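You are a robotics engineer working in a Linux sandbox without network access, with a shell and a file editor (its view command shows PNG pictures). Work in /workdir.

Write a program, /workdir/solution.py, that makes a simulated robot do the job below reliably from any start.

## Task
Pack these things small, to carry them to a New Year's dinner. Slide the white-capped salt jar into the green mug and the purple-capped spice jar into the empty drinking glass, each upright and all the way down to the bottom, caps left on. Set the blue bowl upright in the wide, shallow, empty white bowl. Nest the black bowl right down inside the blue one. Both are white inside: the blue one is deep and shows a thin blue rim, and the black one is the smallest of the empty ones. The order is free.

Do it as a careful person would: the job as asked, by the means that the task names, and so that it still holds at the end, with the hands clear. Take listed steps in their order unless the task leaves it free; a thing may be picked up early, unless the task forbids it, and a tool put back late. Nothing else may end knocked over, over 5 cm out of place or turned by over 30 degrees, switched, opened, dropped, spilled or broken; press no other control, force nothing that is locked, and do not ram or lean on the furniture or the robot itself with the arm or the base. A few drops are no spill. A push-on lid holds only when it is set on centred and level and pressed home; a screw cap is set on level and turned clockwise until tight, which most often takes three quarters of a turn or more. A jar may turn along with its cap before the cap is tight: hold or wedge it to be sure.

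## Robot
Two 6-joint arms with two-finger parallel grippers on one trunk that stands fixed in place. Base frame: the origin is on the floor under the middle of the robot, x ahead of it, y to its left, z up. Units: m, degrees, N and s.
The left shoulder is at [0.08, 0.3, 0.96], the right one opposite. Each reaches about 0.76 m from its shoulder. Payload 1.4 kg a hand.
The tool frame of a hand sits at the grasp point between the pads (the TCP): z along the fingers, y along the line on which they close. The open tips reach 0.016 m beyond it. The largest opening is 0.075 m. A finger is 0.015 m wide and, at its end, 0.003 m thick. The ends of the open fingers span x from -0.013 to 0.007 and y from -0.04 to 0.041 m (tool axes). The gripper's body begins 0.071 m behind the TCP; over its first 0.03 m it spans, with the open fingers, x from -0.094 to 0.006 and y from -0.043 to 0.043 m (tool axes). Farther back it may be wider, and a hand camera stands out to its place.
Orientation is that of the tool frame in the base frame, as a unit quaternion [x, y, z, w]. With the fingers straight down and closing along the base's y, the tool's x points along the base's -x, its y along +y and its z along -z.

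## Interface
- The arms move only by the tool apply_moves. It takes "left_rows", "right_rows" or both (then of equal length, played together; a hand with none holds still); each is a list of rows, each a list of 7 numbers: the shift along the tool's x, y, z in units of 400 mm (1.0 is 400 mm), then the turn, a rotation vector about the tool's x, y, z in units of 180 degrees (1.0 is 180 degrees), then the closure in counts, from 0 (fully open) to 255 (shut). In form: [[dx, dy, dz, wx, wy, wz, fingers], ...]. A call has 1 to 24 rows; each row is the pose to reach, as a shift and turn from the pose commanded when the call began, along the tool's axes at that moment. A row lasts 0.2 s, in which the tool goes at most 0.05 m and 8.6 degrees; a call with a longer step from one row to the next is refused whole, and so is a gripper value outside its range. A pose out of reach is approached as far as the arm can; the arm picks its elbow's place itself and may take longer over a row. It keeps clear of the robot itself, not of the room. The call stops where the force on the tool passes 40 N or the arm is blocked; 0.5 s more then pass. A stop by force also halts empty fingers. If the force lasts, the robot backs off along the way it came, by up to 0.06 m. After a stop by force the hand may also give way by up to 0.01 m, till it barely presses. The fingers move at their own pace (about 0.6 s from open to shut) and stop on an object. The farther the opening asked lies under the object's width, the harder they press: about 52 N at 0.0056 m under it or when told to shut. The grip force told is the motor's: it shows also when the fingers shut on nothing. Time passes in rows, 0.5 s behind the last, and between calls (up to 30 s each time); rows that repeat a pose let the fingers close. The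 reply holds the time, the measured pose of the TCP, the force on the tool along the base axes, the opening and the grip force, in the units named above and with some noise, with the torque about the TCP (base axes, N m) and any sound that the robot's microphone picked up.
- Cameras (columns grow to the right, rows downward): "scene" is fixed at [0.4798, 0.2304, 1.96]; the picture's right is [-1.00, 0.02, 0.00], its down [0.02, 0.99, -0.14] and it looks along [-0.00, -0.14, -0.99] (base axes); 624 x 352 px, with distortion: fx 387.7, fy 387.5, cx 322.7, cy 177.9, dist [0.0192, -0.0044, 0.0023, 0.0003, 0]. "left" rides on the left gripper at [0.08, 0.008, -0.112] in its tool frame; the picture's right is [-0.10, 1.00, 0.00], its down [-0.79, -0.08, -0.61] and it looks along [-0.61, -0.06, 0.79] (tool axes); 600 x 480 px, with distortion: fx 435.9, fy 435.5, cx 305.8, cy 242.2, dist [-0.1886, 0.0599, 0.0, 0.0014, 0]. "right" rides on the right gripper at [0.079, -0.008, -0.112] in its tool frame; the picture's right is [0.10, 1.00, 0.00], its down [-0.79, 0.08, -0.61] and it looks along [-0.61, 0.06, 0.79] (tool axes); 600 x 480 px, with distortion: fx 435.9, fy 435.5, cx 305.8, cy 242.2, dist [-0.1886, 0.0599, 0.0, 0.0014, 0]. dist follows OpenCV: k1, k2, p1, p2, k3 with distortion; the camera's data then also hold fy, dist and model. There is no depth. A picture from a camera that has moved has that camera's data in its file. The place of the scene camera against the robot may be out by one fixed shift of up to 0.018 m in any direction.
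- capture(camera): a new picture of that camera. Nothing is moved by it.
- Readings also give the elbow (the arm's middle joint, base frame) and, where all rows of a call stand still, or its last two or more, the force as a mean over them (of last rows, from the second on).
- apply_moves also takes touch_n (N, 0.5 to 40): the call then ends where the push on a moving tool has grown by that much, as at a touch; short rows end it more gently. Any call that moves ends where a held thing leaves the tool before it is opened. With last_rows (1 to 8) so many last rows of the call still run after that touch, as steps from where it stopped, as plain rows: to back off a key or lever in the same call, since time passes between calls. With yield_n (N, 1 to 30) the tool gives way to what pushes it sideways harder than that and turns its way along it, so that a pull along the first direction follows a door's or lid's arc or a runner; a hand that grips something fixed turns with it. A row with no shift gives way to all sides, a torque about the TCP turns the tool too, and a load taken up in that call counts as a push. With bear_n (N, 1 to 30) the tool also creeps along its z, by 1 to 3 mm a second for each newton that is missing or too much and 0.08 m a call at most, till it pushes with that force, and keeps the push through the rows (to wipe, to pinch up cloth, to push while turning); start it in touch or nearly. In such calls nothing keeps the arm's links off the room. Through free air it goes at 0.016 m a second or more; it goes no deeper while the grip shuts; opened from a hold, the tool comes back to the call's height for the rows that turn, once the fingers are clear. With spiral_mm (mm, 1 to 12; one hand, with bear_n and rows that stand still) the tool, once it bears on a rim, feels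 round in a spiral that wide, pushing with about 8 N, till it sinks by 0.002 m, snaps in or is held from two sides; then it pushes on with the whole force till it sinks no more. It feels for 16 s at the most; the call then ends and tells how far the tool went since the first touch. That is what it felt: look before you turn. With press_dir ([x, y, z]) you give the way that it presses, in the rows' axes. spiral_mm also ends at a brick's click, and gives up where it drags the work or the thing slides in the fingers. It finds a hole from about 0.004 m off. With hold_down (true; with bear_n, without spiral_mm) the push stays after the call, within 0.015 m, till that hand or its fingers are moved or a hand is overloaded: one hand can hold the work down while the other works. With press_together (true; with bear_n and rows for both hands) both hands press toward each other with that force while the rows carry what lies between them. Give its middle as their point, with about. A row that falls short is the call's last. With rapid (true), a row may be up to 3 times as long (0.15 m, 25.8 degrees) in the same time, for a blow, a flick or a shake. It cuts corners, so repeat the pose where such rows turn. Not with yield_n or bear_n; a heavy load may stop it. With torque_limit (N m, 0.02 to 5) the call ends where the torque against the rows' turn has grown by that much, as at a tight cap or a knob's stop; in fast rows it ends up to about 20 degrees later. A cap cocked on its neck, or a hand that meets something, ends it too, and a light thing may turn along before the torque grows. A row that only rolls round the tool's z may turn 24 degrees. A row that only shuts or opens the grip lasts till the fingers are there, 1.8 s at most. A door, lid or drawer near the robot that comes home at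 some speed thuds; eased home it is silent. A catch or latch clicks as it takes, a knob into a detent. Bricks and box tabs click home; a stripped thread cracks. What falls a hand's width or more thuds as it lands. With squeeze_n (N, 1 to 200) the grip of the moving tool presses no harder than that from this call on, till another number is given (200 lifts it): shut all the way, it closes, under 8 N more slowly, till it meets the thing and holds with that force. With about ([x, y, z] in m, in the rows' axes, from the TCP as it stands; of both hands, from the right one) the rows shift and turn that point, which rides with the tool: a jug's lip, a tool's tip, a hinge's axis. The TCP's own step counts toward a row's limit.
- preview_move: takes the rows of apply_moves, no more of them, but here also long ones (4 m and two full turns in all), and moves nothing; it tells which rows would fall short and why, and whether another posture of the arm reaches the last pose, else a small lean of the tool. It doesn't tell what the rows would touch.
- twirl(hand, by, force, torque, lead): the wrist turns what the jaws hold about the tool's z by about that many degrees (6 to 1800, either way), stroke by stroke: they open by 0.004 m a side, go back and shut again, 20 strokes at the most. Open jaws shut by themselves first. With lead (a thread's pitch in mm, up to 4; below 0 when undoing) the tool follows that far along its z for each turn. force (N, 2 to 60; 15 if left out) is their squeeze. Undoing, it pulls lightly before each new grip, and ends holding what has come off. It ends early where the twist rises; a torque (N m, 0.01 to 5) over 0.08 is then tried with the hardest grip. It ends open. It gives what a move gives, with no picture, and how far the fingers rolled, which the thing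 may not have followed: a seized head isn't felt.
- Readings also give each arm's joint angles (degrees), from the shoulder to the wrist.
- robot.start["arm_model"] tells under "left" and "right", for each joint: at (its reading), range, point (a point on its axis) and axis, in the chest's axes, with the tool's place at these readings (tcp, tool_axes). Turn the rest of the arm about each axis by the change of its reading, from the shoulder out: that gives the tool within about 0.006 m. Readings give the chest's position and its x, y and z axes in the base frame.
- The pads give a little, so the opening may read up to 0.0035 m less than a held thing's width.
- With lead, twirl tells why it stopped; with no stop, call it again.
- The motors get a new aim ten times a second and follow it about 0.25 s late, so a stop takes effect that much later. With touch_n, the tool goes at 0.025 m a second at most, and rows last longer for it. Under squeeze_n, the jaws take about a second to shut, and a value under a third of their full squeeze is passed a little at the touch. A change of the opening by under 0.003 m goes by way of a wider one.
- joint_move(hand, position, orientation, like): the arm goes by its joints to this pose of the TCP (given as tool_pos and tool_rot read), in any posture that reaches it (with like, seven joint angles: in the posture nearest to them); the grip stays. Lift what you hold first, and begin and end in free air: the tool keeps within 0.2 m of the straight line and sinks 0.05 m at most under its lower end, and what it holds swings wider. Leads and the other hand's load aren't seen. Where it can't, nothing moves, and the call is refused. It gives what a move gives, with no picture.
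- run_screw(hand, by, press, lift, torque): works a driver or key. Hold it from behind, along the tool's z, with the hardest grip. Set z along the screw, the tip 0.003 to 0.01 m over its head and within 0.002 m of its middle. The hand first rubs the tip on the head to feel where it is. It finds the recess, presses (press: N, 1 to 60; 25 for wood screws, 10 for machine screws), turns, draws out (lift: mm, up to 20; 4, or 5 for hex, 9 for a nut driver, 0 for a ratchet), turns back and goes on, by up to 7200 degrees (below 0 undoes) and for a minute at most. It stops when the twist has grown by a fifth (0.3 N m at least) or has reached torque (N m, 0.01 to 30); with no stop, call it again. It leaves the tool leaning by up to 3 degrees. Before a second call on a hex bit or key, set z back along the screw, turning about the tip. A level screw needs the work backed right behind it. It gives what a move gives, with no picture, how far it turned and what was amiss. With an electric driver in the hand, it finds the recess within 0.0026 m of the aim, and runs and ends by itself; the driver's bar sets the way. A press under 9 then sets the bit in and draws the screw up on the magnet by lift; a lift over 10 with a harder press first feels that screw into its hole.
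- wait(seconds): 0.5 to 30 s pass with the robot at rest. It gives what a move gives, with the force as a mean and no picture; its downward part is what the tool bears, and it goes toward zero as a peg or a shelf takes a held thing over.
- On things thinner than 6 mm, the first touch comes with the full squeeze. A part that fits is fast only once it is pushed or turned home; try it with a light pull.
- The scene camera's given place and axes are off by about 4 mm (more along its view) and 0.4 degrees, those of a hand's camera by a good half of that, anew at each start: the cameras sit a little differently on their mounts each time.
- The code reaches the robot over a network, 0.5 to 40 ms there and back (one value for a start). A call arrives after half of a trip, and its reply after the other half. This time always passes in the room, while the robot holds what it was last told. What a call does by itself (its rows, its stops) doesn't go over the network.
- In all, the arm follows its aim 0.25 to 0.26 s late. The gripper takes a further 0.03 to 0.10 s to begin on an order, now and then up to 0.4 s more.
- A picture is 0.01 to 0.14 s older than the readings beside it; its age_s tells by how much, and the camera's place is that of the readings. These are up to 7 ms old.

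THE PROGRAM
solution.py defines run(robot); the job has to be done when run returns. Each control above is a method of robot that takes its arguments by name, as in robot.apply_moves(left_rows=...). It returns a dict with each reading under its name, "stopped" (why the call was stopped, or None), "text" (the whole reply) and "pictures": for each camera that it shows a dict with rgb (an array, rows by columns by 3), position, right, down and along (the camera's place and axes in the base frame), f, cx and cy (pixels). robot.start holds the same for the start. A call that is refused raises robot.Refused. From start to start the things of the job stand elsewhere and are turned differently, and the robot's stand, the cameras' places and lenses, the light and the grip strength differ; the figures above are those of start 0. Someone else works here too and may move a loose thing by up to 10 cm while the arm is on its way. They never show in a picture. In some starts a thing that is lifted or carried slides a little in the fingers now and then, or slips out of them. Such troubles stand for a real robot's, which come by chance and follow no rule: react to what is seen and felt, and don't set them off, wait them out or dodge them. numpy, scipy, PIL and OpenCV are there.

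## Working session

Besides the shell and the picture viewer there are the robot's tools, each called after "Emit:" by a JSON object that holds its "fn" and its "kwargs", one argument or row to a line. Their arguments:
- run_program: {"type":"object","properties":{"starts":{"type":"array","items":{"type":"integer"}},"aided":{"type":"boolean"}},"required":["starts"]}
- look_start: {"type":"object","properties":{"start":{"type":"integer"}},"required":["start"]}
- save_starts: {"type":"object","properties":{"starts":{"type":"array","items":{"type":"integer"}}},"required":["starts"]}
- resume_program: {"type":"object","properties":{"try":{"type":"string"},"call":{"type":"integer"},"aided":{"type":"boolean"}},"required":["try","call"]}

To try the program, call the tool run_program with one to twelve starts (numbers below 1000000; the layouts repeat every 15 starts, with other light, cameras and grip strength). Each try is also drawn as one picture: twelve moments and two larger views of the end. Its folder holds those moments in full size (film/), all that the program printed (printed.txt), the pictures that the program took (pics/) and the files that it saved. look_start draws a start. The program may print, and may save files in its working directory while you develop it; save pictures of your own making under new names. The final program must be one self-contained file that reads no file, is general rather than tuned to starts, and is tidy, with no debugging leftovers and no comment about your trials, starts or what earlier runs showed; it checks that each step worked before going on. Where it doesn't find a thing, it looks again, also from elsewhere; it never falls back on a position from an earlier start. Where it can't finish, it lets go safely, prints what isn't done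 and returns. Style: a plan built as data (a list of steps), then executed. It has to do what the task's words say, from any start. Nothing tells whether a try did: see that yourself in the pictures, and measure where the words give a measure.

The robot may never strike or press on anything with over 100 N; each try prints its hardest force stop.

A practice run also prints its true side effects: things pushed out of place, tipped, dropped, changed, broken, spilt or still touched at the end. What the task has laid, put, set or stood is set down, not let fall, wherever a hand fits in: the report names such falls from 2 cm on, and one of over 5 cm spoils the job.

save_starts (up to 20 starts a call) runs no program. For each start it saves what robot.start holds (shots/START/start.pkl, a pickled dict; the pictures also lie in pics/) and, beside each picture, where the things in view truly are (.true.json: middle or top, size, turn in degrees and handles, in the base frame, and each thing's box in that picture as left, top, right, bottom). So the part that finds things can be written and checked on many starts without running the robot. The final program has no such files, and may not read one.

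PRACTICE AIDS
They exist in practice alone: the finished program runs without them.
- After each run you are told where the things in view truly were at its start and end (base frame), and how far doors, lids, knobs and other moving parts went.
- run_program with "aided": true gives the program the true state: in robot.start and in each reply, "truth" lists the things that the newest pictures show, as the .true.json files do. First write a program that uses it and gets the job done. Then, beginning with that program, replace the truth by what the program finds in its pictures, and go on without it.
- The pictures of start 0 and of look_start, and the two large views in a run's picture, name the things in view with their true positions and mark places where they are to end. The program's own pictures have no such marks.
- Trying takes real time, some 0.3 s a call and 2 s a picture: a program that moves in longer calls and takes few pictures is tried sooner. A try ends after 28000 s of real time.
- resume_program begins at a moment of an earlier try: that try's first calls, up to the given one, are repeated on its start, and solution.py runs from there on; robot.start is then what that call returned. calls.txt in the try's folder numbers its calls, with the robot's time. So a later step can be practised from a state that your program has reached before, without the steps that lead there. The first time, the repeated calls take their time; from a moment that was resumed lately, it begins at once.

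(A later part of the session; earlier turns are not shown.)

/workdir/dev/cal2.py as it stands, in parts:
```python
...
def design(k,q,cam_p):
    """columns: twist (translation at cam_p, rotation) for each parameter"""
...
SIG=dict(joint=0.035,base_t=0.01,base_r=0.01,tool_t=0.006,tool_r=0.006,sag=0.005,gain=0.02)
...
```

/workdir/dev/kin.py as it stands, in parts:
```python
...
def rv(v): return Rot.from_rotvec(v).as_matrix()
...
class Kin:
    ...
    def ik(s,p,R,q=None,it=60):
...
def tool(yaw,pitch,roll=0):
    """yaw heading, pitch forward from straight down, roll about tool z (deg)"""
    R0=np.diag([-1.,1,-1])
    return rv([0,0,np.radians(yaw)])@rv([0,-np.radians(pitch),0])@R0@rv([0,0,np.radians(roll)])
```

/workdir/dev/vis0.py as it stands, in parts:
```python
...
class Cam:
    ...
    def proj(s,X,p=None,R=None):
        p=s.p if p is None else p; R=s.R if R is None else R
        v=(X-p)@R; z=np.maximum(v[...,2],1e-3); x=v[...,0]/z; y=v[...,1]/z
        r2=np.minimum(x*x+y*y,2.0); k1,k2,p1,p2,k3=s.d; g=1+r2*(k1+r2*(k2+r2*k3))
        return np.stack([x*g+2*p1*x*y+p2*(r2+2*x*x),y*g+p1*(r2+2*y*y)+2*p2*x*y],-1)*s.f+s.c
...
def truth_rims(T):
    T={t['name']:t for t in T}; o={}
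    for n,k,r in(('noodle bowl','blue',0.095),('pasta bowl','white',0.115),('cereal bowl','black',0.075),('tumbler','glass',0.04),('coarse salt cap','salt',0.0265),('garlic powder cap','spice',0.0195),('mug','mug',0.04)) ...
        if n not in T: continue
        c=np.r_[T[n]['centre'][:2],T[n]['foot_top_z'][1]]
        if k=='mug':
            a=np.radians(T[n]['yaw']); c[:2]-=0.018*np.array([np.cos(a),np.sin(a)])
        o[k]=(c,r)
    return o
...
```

View /workdir/view/a.png

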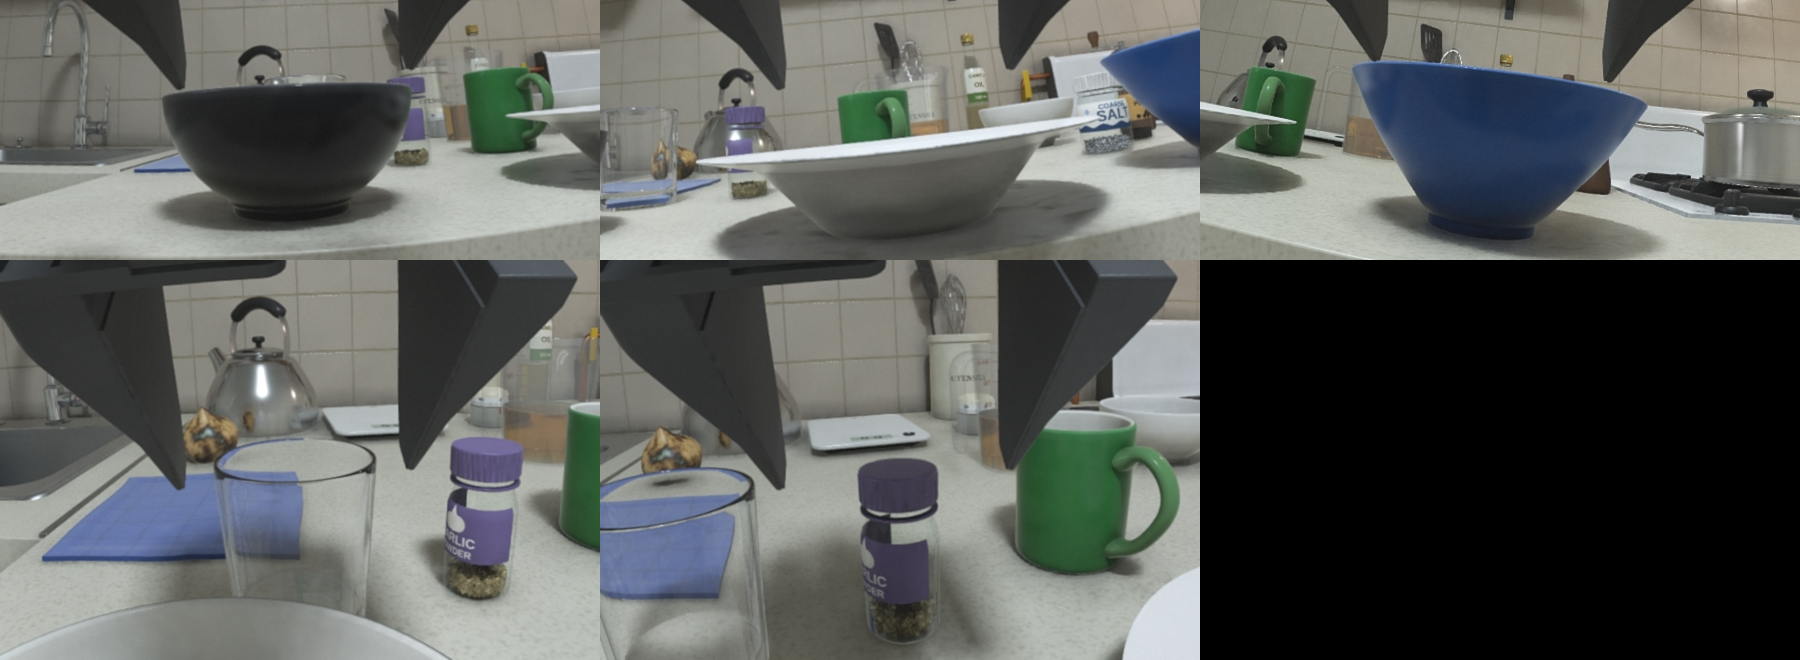

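```bash
cd /workdir/dev && cat > prof.py <<'EOF'
from vis0 import *
import glob,json
exec(open('cal2.py').read().split('for run in')[0])
run='004_start0'; S=pickle.load(open(f'../runs/{run}/log.pkl','rb'))['start']; O=pickle.load(open(f'../runs/{run}/poses.pkl','rb')); rims=truth_rims(S['truth'])
names=['joint','tool_t','tool_r','base_t']; XX={}
for side in('left','right'):
    k=Kin(S,side); A=[];b=[]
    for o in [o for o in O if o['side']==side and o['n']>200]:
        c=Cam(o['d']['pictures'][side]); cols=design(k,o['q'],c.p); A.append(np.array(sum([cols[n] for n in names],[])).T)
        b.append(np.r_[o['p']-c.p,Rot.from_matrix(o['R']@c.R.T).as_rotvec()])
    sig=np.concatenate([[SIG[n]]*len(cols[n]) for n in names]); W=np.array([1e3]*3+[250]*3)
    AA=np.vstack([a*W[:,None] for a in A]); bb=np.concatenate([x*W for x in b]); XX[side]=np.linalg.solve(AA.T@AA+np.diag(sig**-2),AA.T@bb)
def load(f):
    side=f.split('_')[-1][:-4]; pic=json.load(open(f[:-4]+'.json')); pic['rgb']=cv2.imread(f)[:,:,::-1]; cam=Cam(pic)
    c0=Cam(S['pictures'][side]); R0=Rot.from_quat(S[side+'_tool_rot']).as_matrix(); k=Kin(S,side)
    q,_=k.ik(cam.p+cam.R@c0.R.T@(np.array(S[side+'_tool_pos'])-c0.p),cam.R@c0.R.T@R0); cols=design(k,q,cam.p)
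    tw=np.array(sum([cols[n] for n in names],[])).T@XX[side]; cam.p=cam.p+tw[:3]; cam.R=rv(tw[3:])@cam.R; return cam
def rect(cam,name,W,H,res):
    c=rims[name][0].copy(); c[2]=0.914; v=c-cam.p; v[2]=0; D=np.linalg.norm(v); v/=D; t=np.array([v[1],-v[0],0])
    r,h=np.meshgrid(np.arange(-W,W,res),np.arange(H,-0.015,-res)); a=np.arcsin(r/D)
    X=c+(r*np.cos(a))[...,None]*t-(r*np.sin(a))[...,None]*v+h[...,None]*[0,0,1]
    im=cv2.remap(cam.rgb,cam.proj(X).astype(np.float32),None,cv2.INTER_CUBIC)[:,:,::-1]; im=(255*(im/255.)**0.75).astype(np.uint8)
    for x in np.arange(-0.12,0.121,0.01):
        j=int(round((x+W)/res))
        if 0<=j<im.shape[1]: im[::3,j]=(0,0,255) if abs(round(x*100))%5==0 else (0,255,255)
    for z in np.arange(0,H,0.01): im[int(round((H-z)/res)),::3]=(0,0,255) if round(z*100)%5==0 else (0,255,255)
    return im
P='../runs/005_start0/pics/'
if __name__=='__main__':
    res=0.00025
    a=[rect(load(P+'013_left.png'),'black',0.085,0.1,res),rect(load(P+'024_right.png'),'blue',0.105,0.1,res)]
    b=[rect(load(P+'018_left.png'),'white',0.125,0.1,res),rect(load(P+'036_left.png'),'spice',0.025,0.1,res)]
    o=[o for o in O if o['side']=='right']
    b.append(rect(load(P+'018_left.png'),'salt',0.04,0.1,res))
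    cv2.imwrite('../view/a.png',np.vstack([np.hstack(a)[:,:1520],np.hstack(b)[:,:1520]]))
EOF
python3 prof.py
```

```text
(no output)
```

View /workdir/view/a.png

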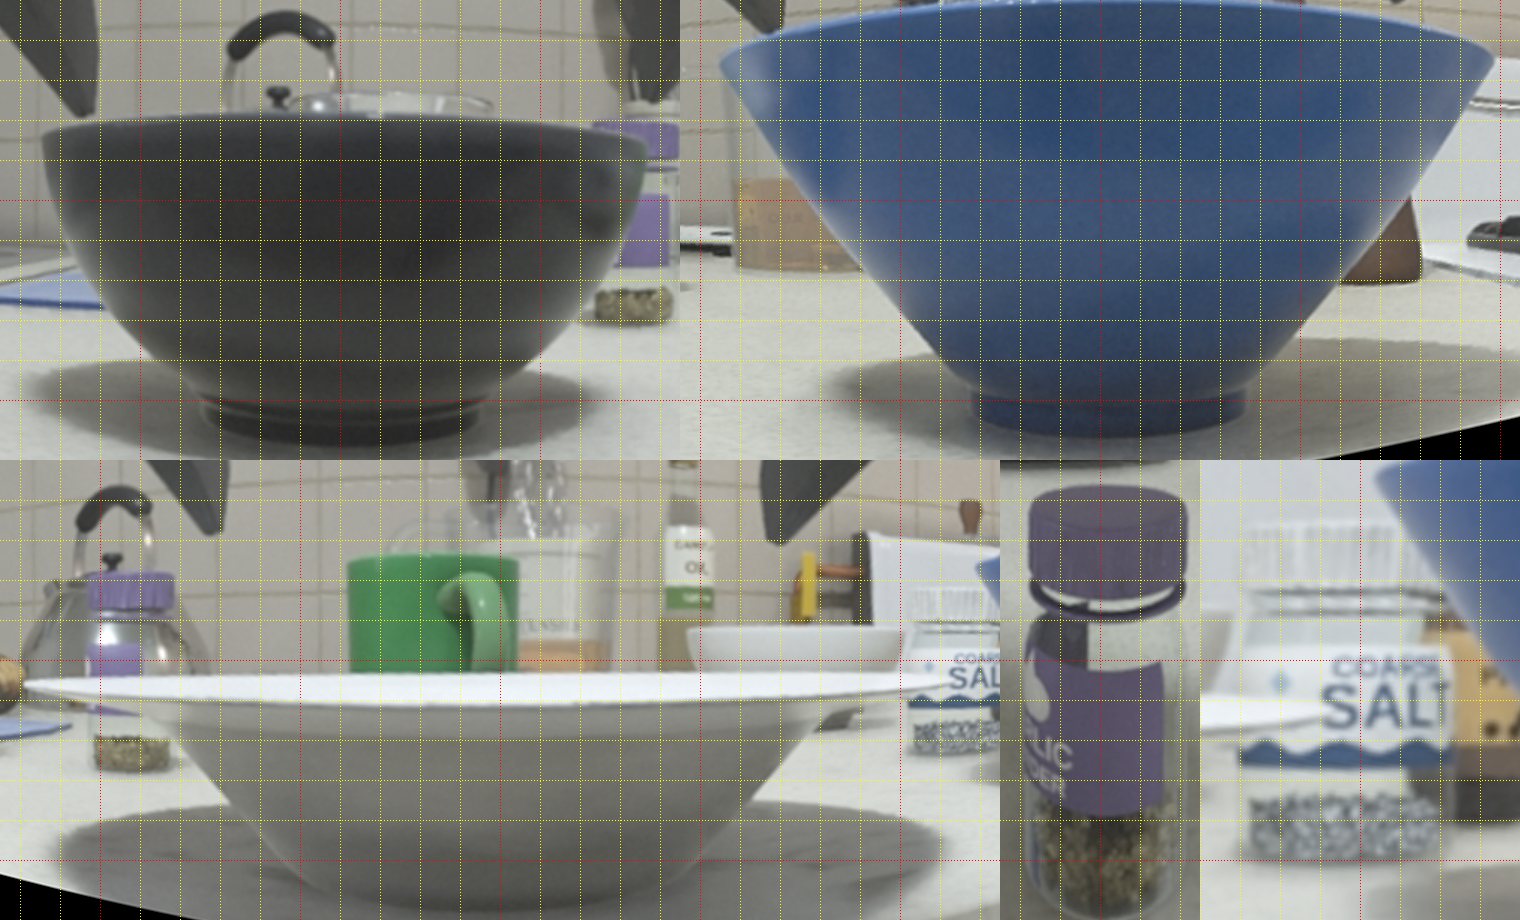

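```bash
cd /workdir/dev && cat > feas2.py <<'EOF'
import pickle,json,numpy as np
from kin import *
from vis0 import truth_rims
Z=0.914
PROF=dict(black=[(.034,0),(.043,.01),(.063,.03),(.072,.05),(.075,.068)],blue=[(.034,0),(.043,.01),(.074,.05),(.095,.085)],white=[(.055,0),(.085,.036),(.115,.041),(.115,.045)],
 mug=[(.04,0),(.04,.095)],glass=[(.036,0),(.04,.092)],salt=[(.027,0),(.027,.083)],spice=[(.02,0),(.02,.089)],pepper=[(.02,0),(.02,.089)],handle=[(.016,.02),(.016,.085)])
def sdist(name,pos,X):
    P=np.array([(-1,PROF[name][0][1])]+PROF[name]+[(-1,PROF[name][-1][1])]); u=np.stack([np.hypot(*(X[:,:2]-pos[:2]).T),X[:,2]-pos[2]],1)
    a,b=P[:-1],P[1:]; t=np.clip(((u[:,None]-a)*(b-a)).sum(-1)/((b-a)**2).sum(-1),0,1); d=np.linalg.norm(u[:,None]-a-t[...,None]*(b-a),axis=-1).min(1)
    ins=(u[:,1]>P[0,1])&(u[:,1]<P[-1,1])&(u[:,0]<np.interp(u[:,1],P[1:-1,1],P[1:-1,0])); return np.where(ins,-d,d)
def hand(w,sg):
    o=[(0.085,0.008*sg,-0.118,0.017)]+[(x,0.004*sg,-0.115,0.006) for x in(0.06,0.04,0.02)]
    o+=[(0.006,y,z,0) for y in(-.043,0,.043) for z in(-.071,-.1)]+[(-.043,0,z,.035) for z in(-.13,-.17,-.21)]+[(-.043,0,-.24,.04)]
    f=[(0.007,s*(w/2+t),z,0) for s in(1,-1) for z,t in((.016,.003),(0,.005),(-.02,.011),(-.04,.019),(-.06,.024))]
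    return np.array(o),np.array(f)
def clear(p,R,w,sg,W,skip):
    o,f=hand(w,sg); best=(1,None)
    for pts,sk in((o,()),(f,skip)):
        X=p+pts[:,:3]@R.T; best=min(best,((X[:,2]-pts[:,3]-Z).min(),'counter'))
        for n,pos in W.items():
            if n not in sk: best=min(best,((sdist(n,pos,X)-pts[:,3]).min(),n))
    return best
def options(k,sg,xy,z,w,W,skip,lean=0):
    out={}
    h=np.degrees(np.arctan2(xy[1]-k.pt[0][1],xy[0]-k.pt[0][0]))
    for th in range(40,84,3):
        best=None
        for yaw in range(-45,46,5):
            R=tool(h+yaw,th); p=np.r_[xy,z]-0.008*R[:,2]; c=clear(p,R,w,sg,W,skip)
            if best and c[0]<=best[0]+1e-4: continue
            if np.linalg.norm(p+R@[-.043,0,-.24]-k.pt[1])>0.55: continue
            q,e=k.ik(p,R,it=30)
            if e<5e-4 and q[2]>np.radians(20): best=(c[0],c[1],yaw)
        if best: out[th]=best
    return out
def fmt(o):
    if not o: return '-'
    th=max(o,key=lambda t:o[t][0]); g=[t for t in o if o[t][0]>0.01]
    return f'{o[th][0]*1e3:.0f}mm/{o[th][1][:5]}/y{o[th][2]}/'+(f'[{g[0]}-{g[-1]}]' if g else f'XX{th}')
if __name__=='__main__':
  for s in range(15):
    d=pickle.load(open(f'../shots/{s}/start.pkl','rb')); T=json.load(open(f'../shots/{s}/pics/000_scene.true.json'))['things']
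    W={k:np.r_[c[:2],Z] for k,(c,r) in truth_rims(T).items()}; m=[t for t in T if t['name']=='mug'][0]; W['handle']=np.r_[np.array(m['handles'][0][:2])+0.1*(np.array(m['handles'][0][:2])-W['mug'][:2]),Z]
    W['pepper']=W['salt']+[0.06,-0.075,0]; K={a:Kin(d,a) for a in('left','right')}
    W2=dict(W); W2['blue']=W['white']+[0,0,0.009]; del W2['black']
    print(s,'salt L',fmt(options(K['left'],1,W['salt'][:2],0.994,.075,W2,['salt'])),'R',fmt(options(K['right'],-1,W['salt'][:2],0.994,.075,W2,['salt'])),
      '| mug L',fmt(options(K['left'],1,W['mug'][:2],1.017,.06,{k:v for k,v in W2.items() if k!='salt'},['mug','handle'])),'R',fmt(options(K['right'],-1,W['mug'][:2],1.017,.06,{k:v for k,v in W2.items() if k!='salt'},['mug','handle'])),
      '| spice first',fmt(options(K['left'],1,W['spice'][:2],1.0,.06,W,['spice'])),fmt(options(K['left'],1,W['glass'][:2],1.013,.05,{k:v for k,v in W.items() if k!='spice'},['glass'])),'last',fmt(options(K['left'],1,W['spice'][:2],1.0,.06,W2,['spice'])),fmt(options(K['left'],1,W['glass'][:2],1.013,.05,{k:v for k,v in W2.items() if k!='spice'},['glass'])))
EOF
time python3 feas2.py
```

```text
0 salt L 4mm/count/y-15/XX79 R 56mm/salt/y-30/[49-76] | mug L 34mm/spice/y-20/[64-82] R - | spice first 36mm/glass/y30/[46-76] 50mm/white/y45/[43-82] last 28mm/glass/y10/[46-76] 63mm/glass/y-20/[43-82]
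1 salt L 26mm/count/y-10/[70-76] R 50mm/mug/y-25/[52-76] | mug L 27mm/count/y30/[73-82] R 34mm/count/y-10/[76-82] | spice first 60mm/spice/y-30/[52-76] 37mm/black/y45/[52-82] last 47mm/blue/y-40/[52-76] 57mm/glass/y-15/[52-82]
2 salt L - R 48mm/peppe/y0/[43-76] | mug L - R 44mm/handl/y25/[64-82] | spice first 48mm/count/y30/[58-76] 64mm/black/y-15/[40-82] last 56mm/count/y25/[58-76] 65mm/glass/y-15/[40-82]
3 salt L - R 57mm/salt/y-30/[46-76] | mug L 19mm/count/y-30/[79-82] R 34mm/count/y10/[76-82] | spice first 43mm/black/y15/[49-76] 56mm/black/y-10/[40-82] last 48mm/glass/y0/[49-76] 65mm/glass/y-10/[40-82]
4 salt L - R 57mm/salt/y-30/[46-76] | mug L 2mm/white/y-20/XX82 R 47mm/mug/y5/[70-82] | spice first 24mm/glass/y20/[52-76] 63mm/glass/y10/[43-82] last 19mm/glass/y5/[52-76] 63mm/glass/y-15/[43-82]
5 salt L 26mm/count/y0/[70-76] R 55mm/salt/y-35/[52-76] | mug L 7mm/white/y-30/XX82 R - | spice first 29mm/black/y-40/[52-76] 55mm/glass/y-45/[43-82] last 32mm/blue/y-35/[55-76] 63mm/glass/y-10/[43-82]
6 salt L 26mm/count/y5/[70-76] R 44mm/mug/y-15/[52-76] | mug L 42mm/count/y25/[67-82] R 42mm/count/y-15/[73-82] | spice first 41mm/white/y-20/[52-76] 61mm/glass/y35/[40-82] last 41mm/white/y-20/[55-76] 65mm/glass/y-5/[40-82]
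7 salt L 50mm/count/y10/[58-76] R 58mm/peppe/y-35/[40-76] | mug L 34mm/count/y35/[67-82] R 47mm/mug/y-5/[70-82] | spice first 58mm/white/y-10/[43-76] 64mm/black/y15/[40-82] last 33mm/blue/y-25/[43-76] 65mm/glass/y-35/[40-82]
8 salt L - R 57mm/salt/y-30/[46-76] | mug L 18mm/spice/y-20/[82-82] R - | spice first 61mm/spice/y-10/[52-76] 48mm/black/y-10/[43-82] last 55mm/glass/y-30/[52-76] 63mm/glass/y-10/[43-82]
9 salt L - R 58mm/salt/y-25/[43-76] | mug L - R 43mm/blue/y20/[67-82] | spice first 39mm/white/y25/[52-76] 63mm/glass/y-15/[43-82] last 62mm/spice/y5/[52-76] 63mm/glass/y-15/[43-82]
10 salt L - R 58mm/salt/y-20/[43-76] | mug L - R 29mm/handl/y20/[73-82] | spice first 37mm/black/y35/[52-76] 65mm/glass/y-20/[40-82] last 58mm/white/y30/[52-76] 65mm/glass/y-20/[40-82]Traceback (most recent call last):
  File "/workdir/dev/feas2.py", line 48, in <module>
    '| spice first',fmt(options(K['left'],1,W['spice'][:2],1.0,.06,W,['spice'])),fmt(options(K['left'],1,W['glass'][:2],1.013,.05,{k:v for k,v in W.items() if k!='spice'},['glass'])),'last',fmt(options(K['left'],1,W['spice'][:2],1.0,.06,W2,['spice'])),fmt(options(K['left'],1,W['glass'][:2],1.013,.05,{k:v for k,v in W2.items() if k!='spice'},['glass'])))
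                                            ~^^^^^^^^^
KeyError: 'spice'

real	0m45.871s
user	0m45.289s
sys	0m0.114s
```

```bash
cd /workdir/dev && python3 - <<'EOF'
s=open('vis0.py').read()
s=s.replace("('coarse salt cap','salt',0.0265),('garlic powder cap','spice',0.0195)","('coarse salt jar','salt',0.0265),('garlic powder jar','spice',0.0195)").replace("        if k=='mug':","        if k in('salt','spice'): c[2]+=0.003\n        if k=='mug':")
open('vis0.py','w').write(s)
EOF
sed -i 's/for s in range(15):/for s in range(11,15):/' feas2.py; python3 feas2.py
```

```text
11 salt L 26mm/count/y-15/[70-76] R 55mm/salt/y-35/[52-76] | mug L 34mm/count/y30/[67-82] R - | spice first 40mm/count/y-40/[55-76] 63mm/glass/y15/[43-82] last 40mm/count/y-40/[58-76] 63mm/glass/y-15/[43-82]
12 salt L - R 58mm/salt/y-25/[43-76] | mug L - R 27mm/count/y20/[76-82] | spice first 37mm/glass/y15/[58-76] 56mm/black/y-10/[40-82] last 37mm/glass/y15/[58-76] 65mm/glass/y-10/[40-82]
13 salt L - R 50mm/mug/y-15/[46-76] | mug L - R 47mm/mug/y-15/[70-82] | spice first 37mm/glass/y-20/[58-76] 59mm/glass/y35/[43-82] last 24mm/blue/y-15/[58-76] 63mm/glass/y-20/[43-82]
14 salt L - R 55mm/salt/y-25/[55-76] | mug L - R - | spice first 10mm/count/y-15/XX79 57mm/glass/y0/[52-82] last 2mm/blue/y-20/XX82 57mm/glass/y-15/[52-82]
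```

```bash
cd /workdir/dev
cat > fing.py <<'EOF'
from vis0 import *
np.set_printoptions(linewidth=200,suppress=True)
res=0.0001; acc={'left':[],'right':[]}
for s in range(20):
    S=pickle.load(open(f'../shots/{s}/start.pkl','rb'))
    for side in acc:
        c=Cam(S['pictures'][side]); R0=Rot.from_quat(S[side+'_tool_rot']).as_matrix(); p0=np.array(S[side+'_tool_pos'])
        ys=np.arange(-0.07,0.07,res); zs=np.arange(0.03,-0.06,-res); Y,Z=np.meshgrid(ys,zs); X=np.stack([0*Y+0.007,Y,Z],-1)@R0.T+p0
        g=cv2.remap(c.rgb,c.proj(X).astype(np.float32),None,cv2.INTER_LINEAR).mean(2); o=[]
        for sg in(-1,1):
            j=np.abs(ys-sg*0.04)<0.012; sub=g[:,j]; dark=np.median(sub[(zs<0)&(zs>-0.01)][:,80:160]); th=(dark+np.median(sub[zs>0.024]))/2
            m=(sub<th).astype(np.uint8); n,lab=cv2.connectedComponents(m); m=lab==np.bincount(lab[350][lab[350]>0]).argmax() if m[350].any() else m>0
            i=np.argmax(m.any(1)); o+=[zs[i]*1e3,ys[j][m[i+30]].mean()*1e3 if m[i+30].any() else np.nan]
        acc[side].append(o+list(R0.T@(c.p-p0)*1e3))
for side in acc:
    a=np.array(acc[side]); print(side,'tipz,y (neg) tipz,y (pos), cam'); print(a[:10].round(1)); print('median',np.nanmedian(a,0).round(1),'mad-std',(1.48*np.nanmedian(np.abs(a-np.nanmedian(a,0)),0)).round(1))
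EOF
python3 fing.py
```

```text
left tipz,y (neg) tipz,y (pos), cam
[[  17.9  -39.1   17.8   39.7   79.7    8.4 -111.7]
 [  15.5  -39.5   16.2   35.6   80.2    8.7 -111.8]
 [  18.6  -40.    30.    32.7   79.4    7.  -111.9]
 [  17.1  -41.1   16.7   38.7   80.     8.4 -111.5]
 [  11.7  -34.5   12.2   38.6   80.5    8.1 -111.5]
 [  16.9  -39.    16.9   39.5   79.7    8.2 -111.3]
 [  12.7  -36.3   13.2   41.    80.3    7.6 -111.4]
 [  12.4  -39.9   12.5   38.4   79.5    6.8 -111.5]
 [  11.5  -37.2   11.3   39.9   79.2    7.6 -111.4]
 [  13.7  -39.1   27.7   28.1   80.2    7.7 -111.9]]
median [  14.9  -38.6   16.5   38.8   79.9    8.  -111.6] mad-std [2.7 1.4 6.1 2.8 0.5 0.6 0.2]
right tipz,y (neg) tipz,y (pos), cam
[[  11.8  -39.2   10.8   38.2   79.2   -8.5 -112.8]
 [  30.   -47.2   15.    41.5   78.9   -8.2 -112.5]
 [  17.6  -41.3   18.    39.5   80.4   -7.3 -112.6]
 [  30.   -48.8   11.9   39.8   79.1   -7.5 -112.5]
 [  14.6  -39.6   15.    37.8   79.    -7.3 -112.4]
 [  30.   -47.1   15.7   38.8   79.1   -8.2 -112.7]
 [  30.   -47.    10.2   38.2   79.1   -7.2 -112.6]
 [  14.3  -39.5   14.5   39.7   80.4   -7.1 -112.9]
 [  16.4  -39.9   17.7   39.2   80.2   -7.6 -112.8]
 [  22.   -42.5   14.6   38.2   79.1   -7.1 -112.2]]
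median [  17.   -40.6   12.9   38.2   79.1   -7.5 -112.6] mad-std [7.5 3.9 2.9 1.3 0.3 0.7 0.2]
```

```bash
cd /workdir/dev && python3 -c "
from vis0 import *
import json
rows={k:[] for k in('mug','salt','glass','spice')}
for s in (0,1,2,4,5,6,9,10,12,13,14,17,19):
    S=pickle.load(open(f'../shots/{s}/start.pkl','rb')); rims=truth_rims(json.load(open(f'../shots/{s}/pics/000_scene.true.json'))['things']); c=Cam(S['pictures']['scene'])
    for k in rows:
        g=np.arange(-0.07,0.07,0.001)[:140]; Y,X=np.meshgrid(-g,-g); P=rims[k][0]+np.stack([X,Y,0*X],-1)
        rows[k].append(cv2.remap(c.rgb,c.proj(P).astype(np.float32),None,cv2.INTER_CUBIC)[:,:,::-1])
cv2.imwrite('../view/a.png',np.vstack([np.hstack(r) for r in rows.values()]))
"
```

```text
(no output)
```

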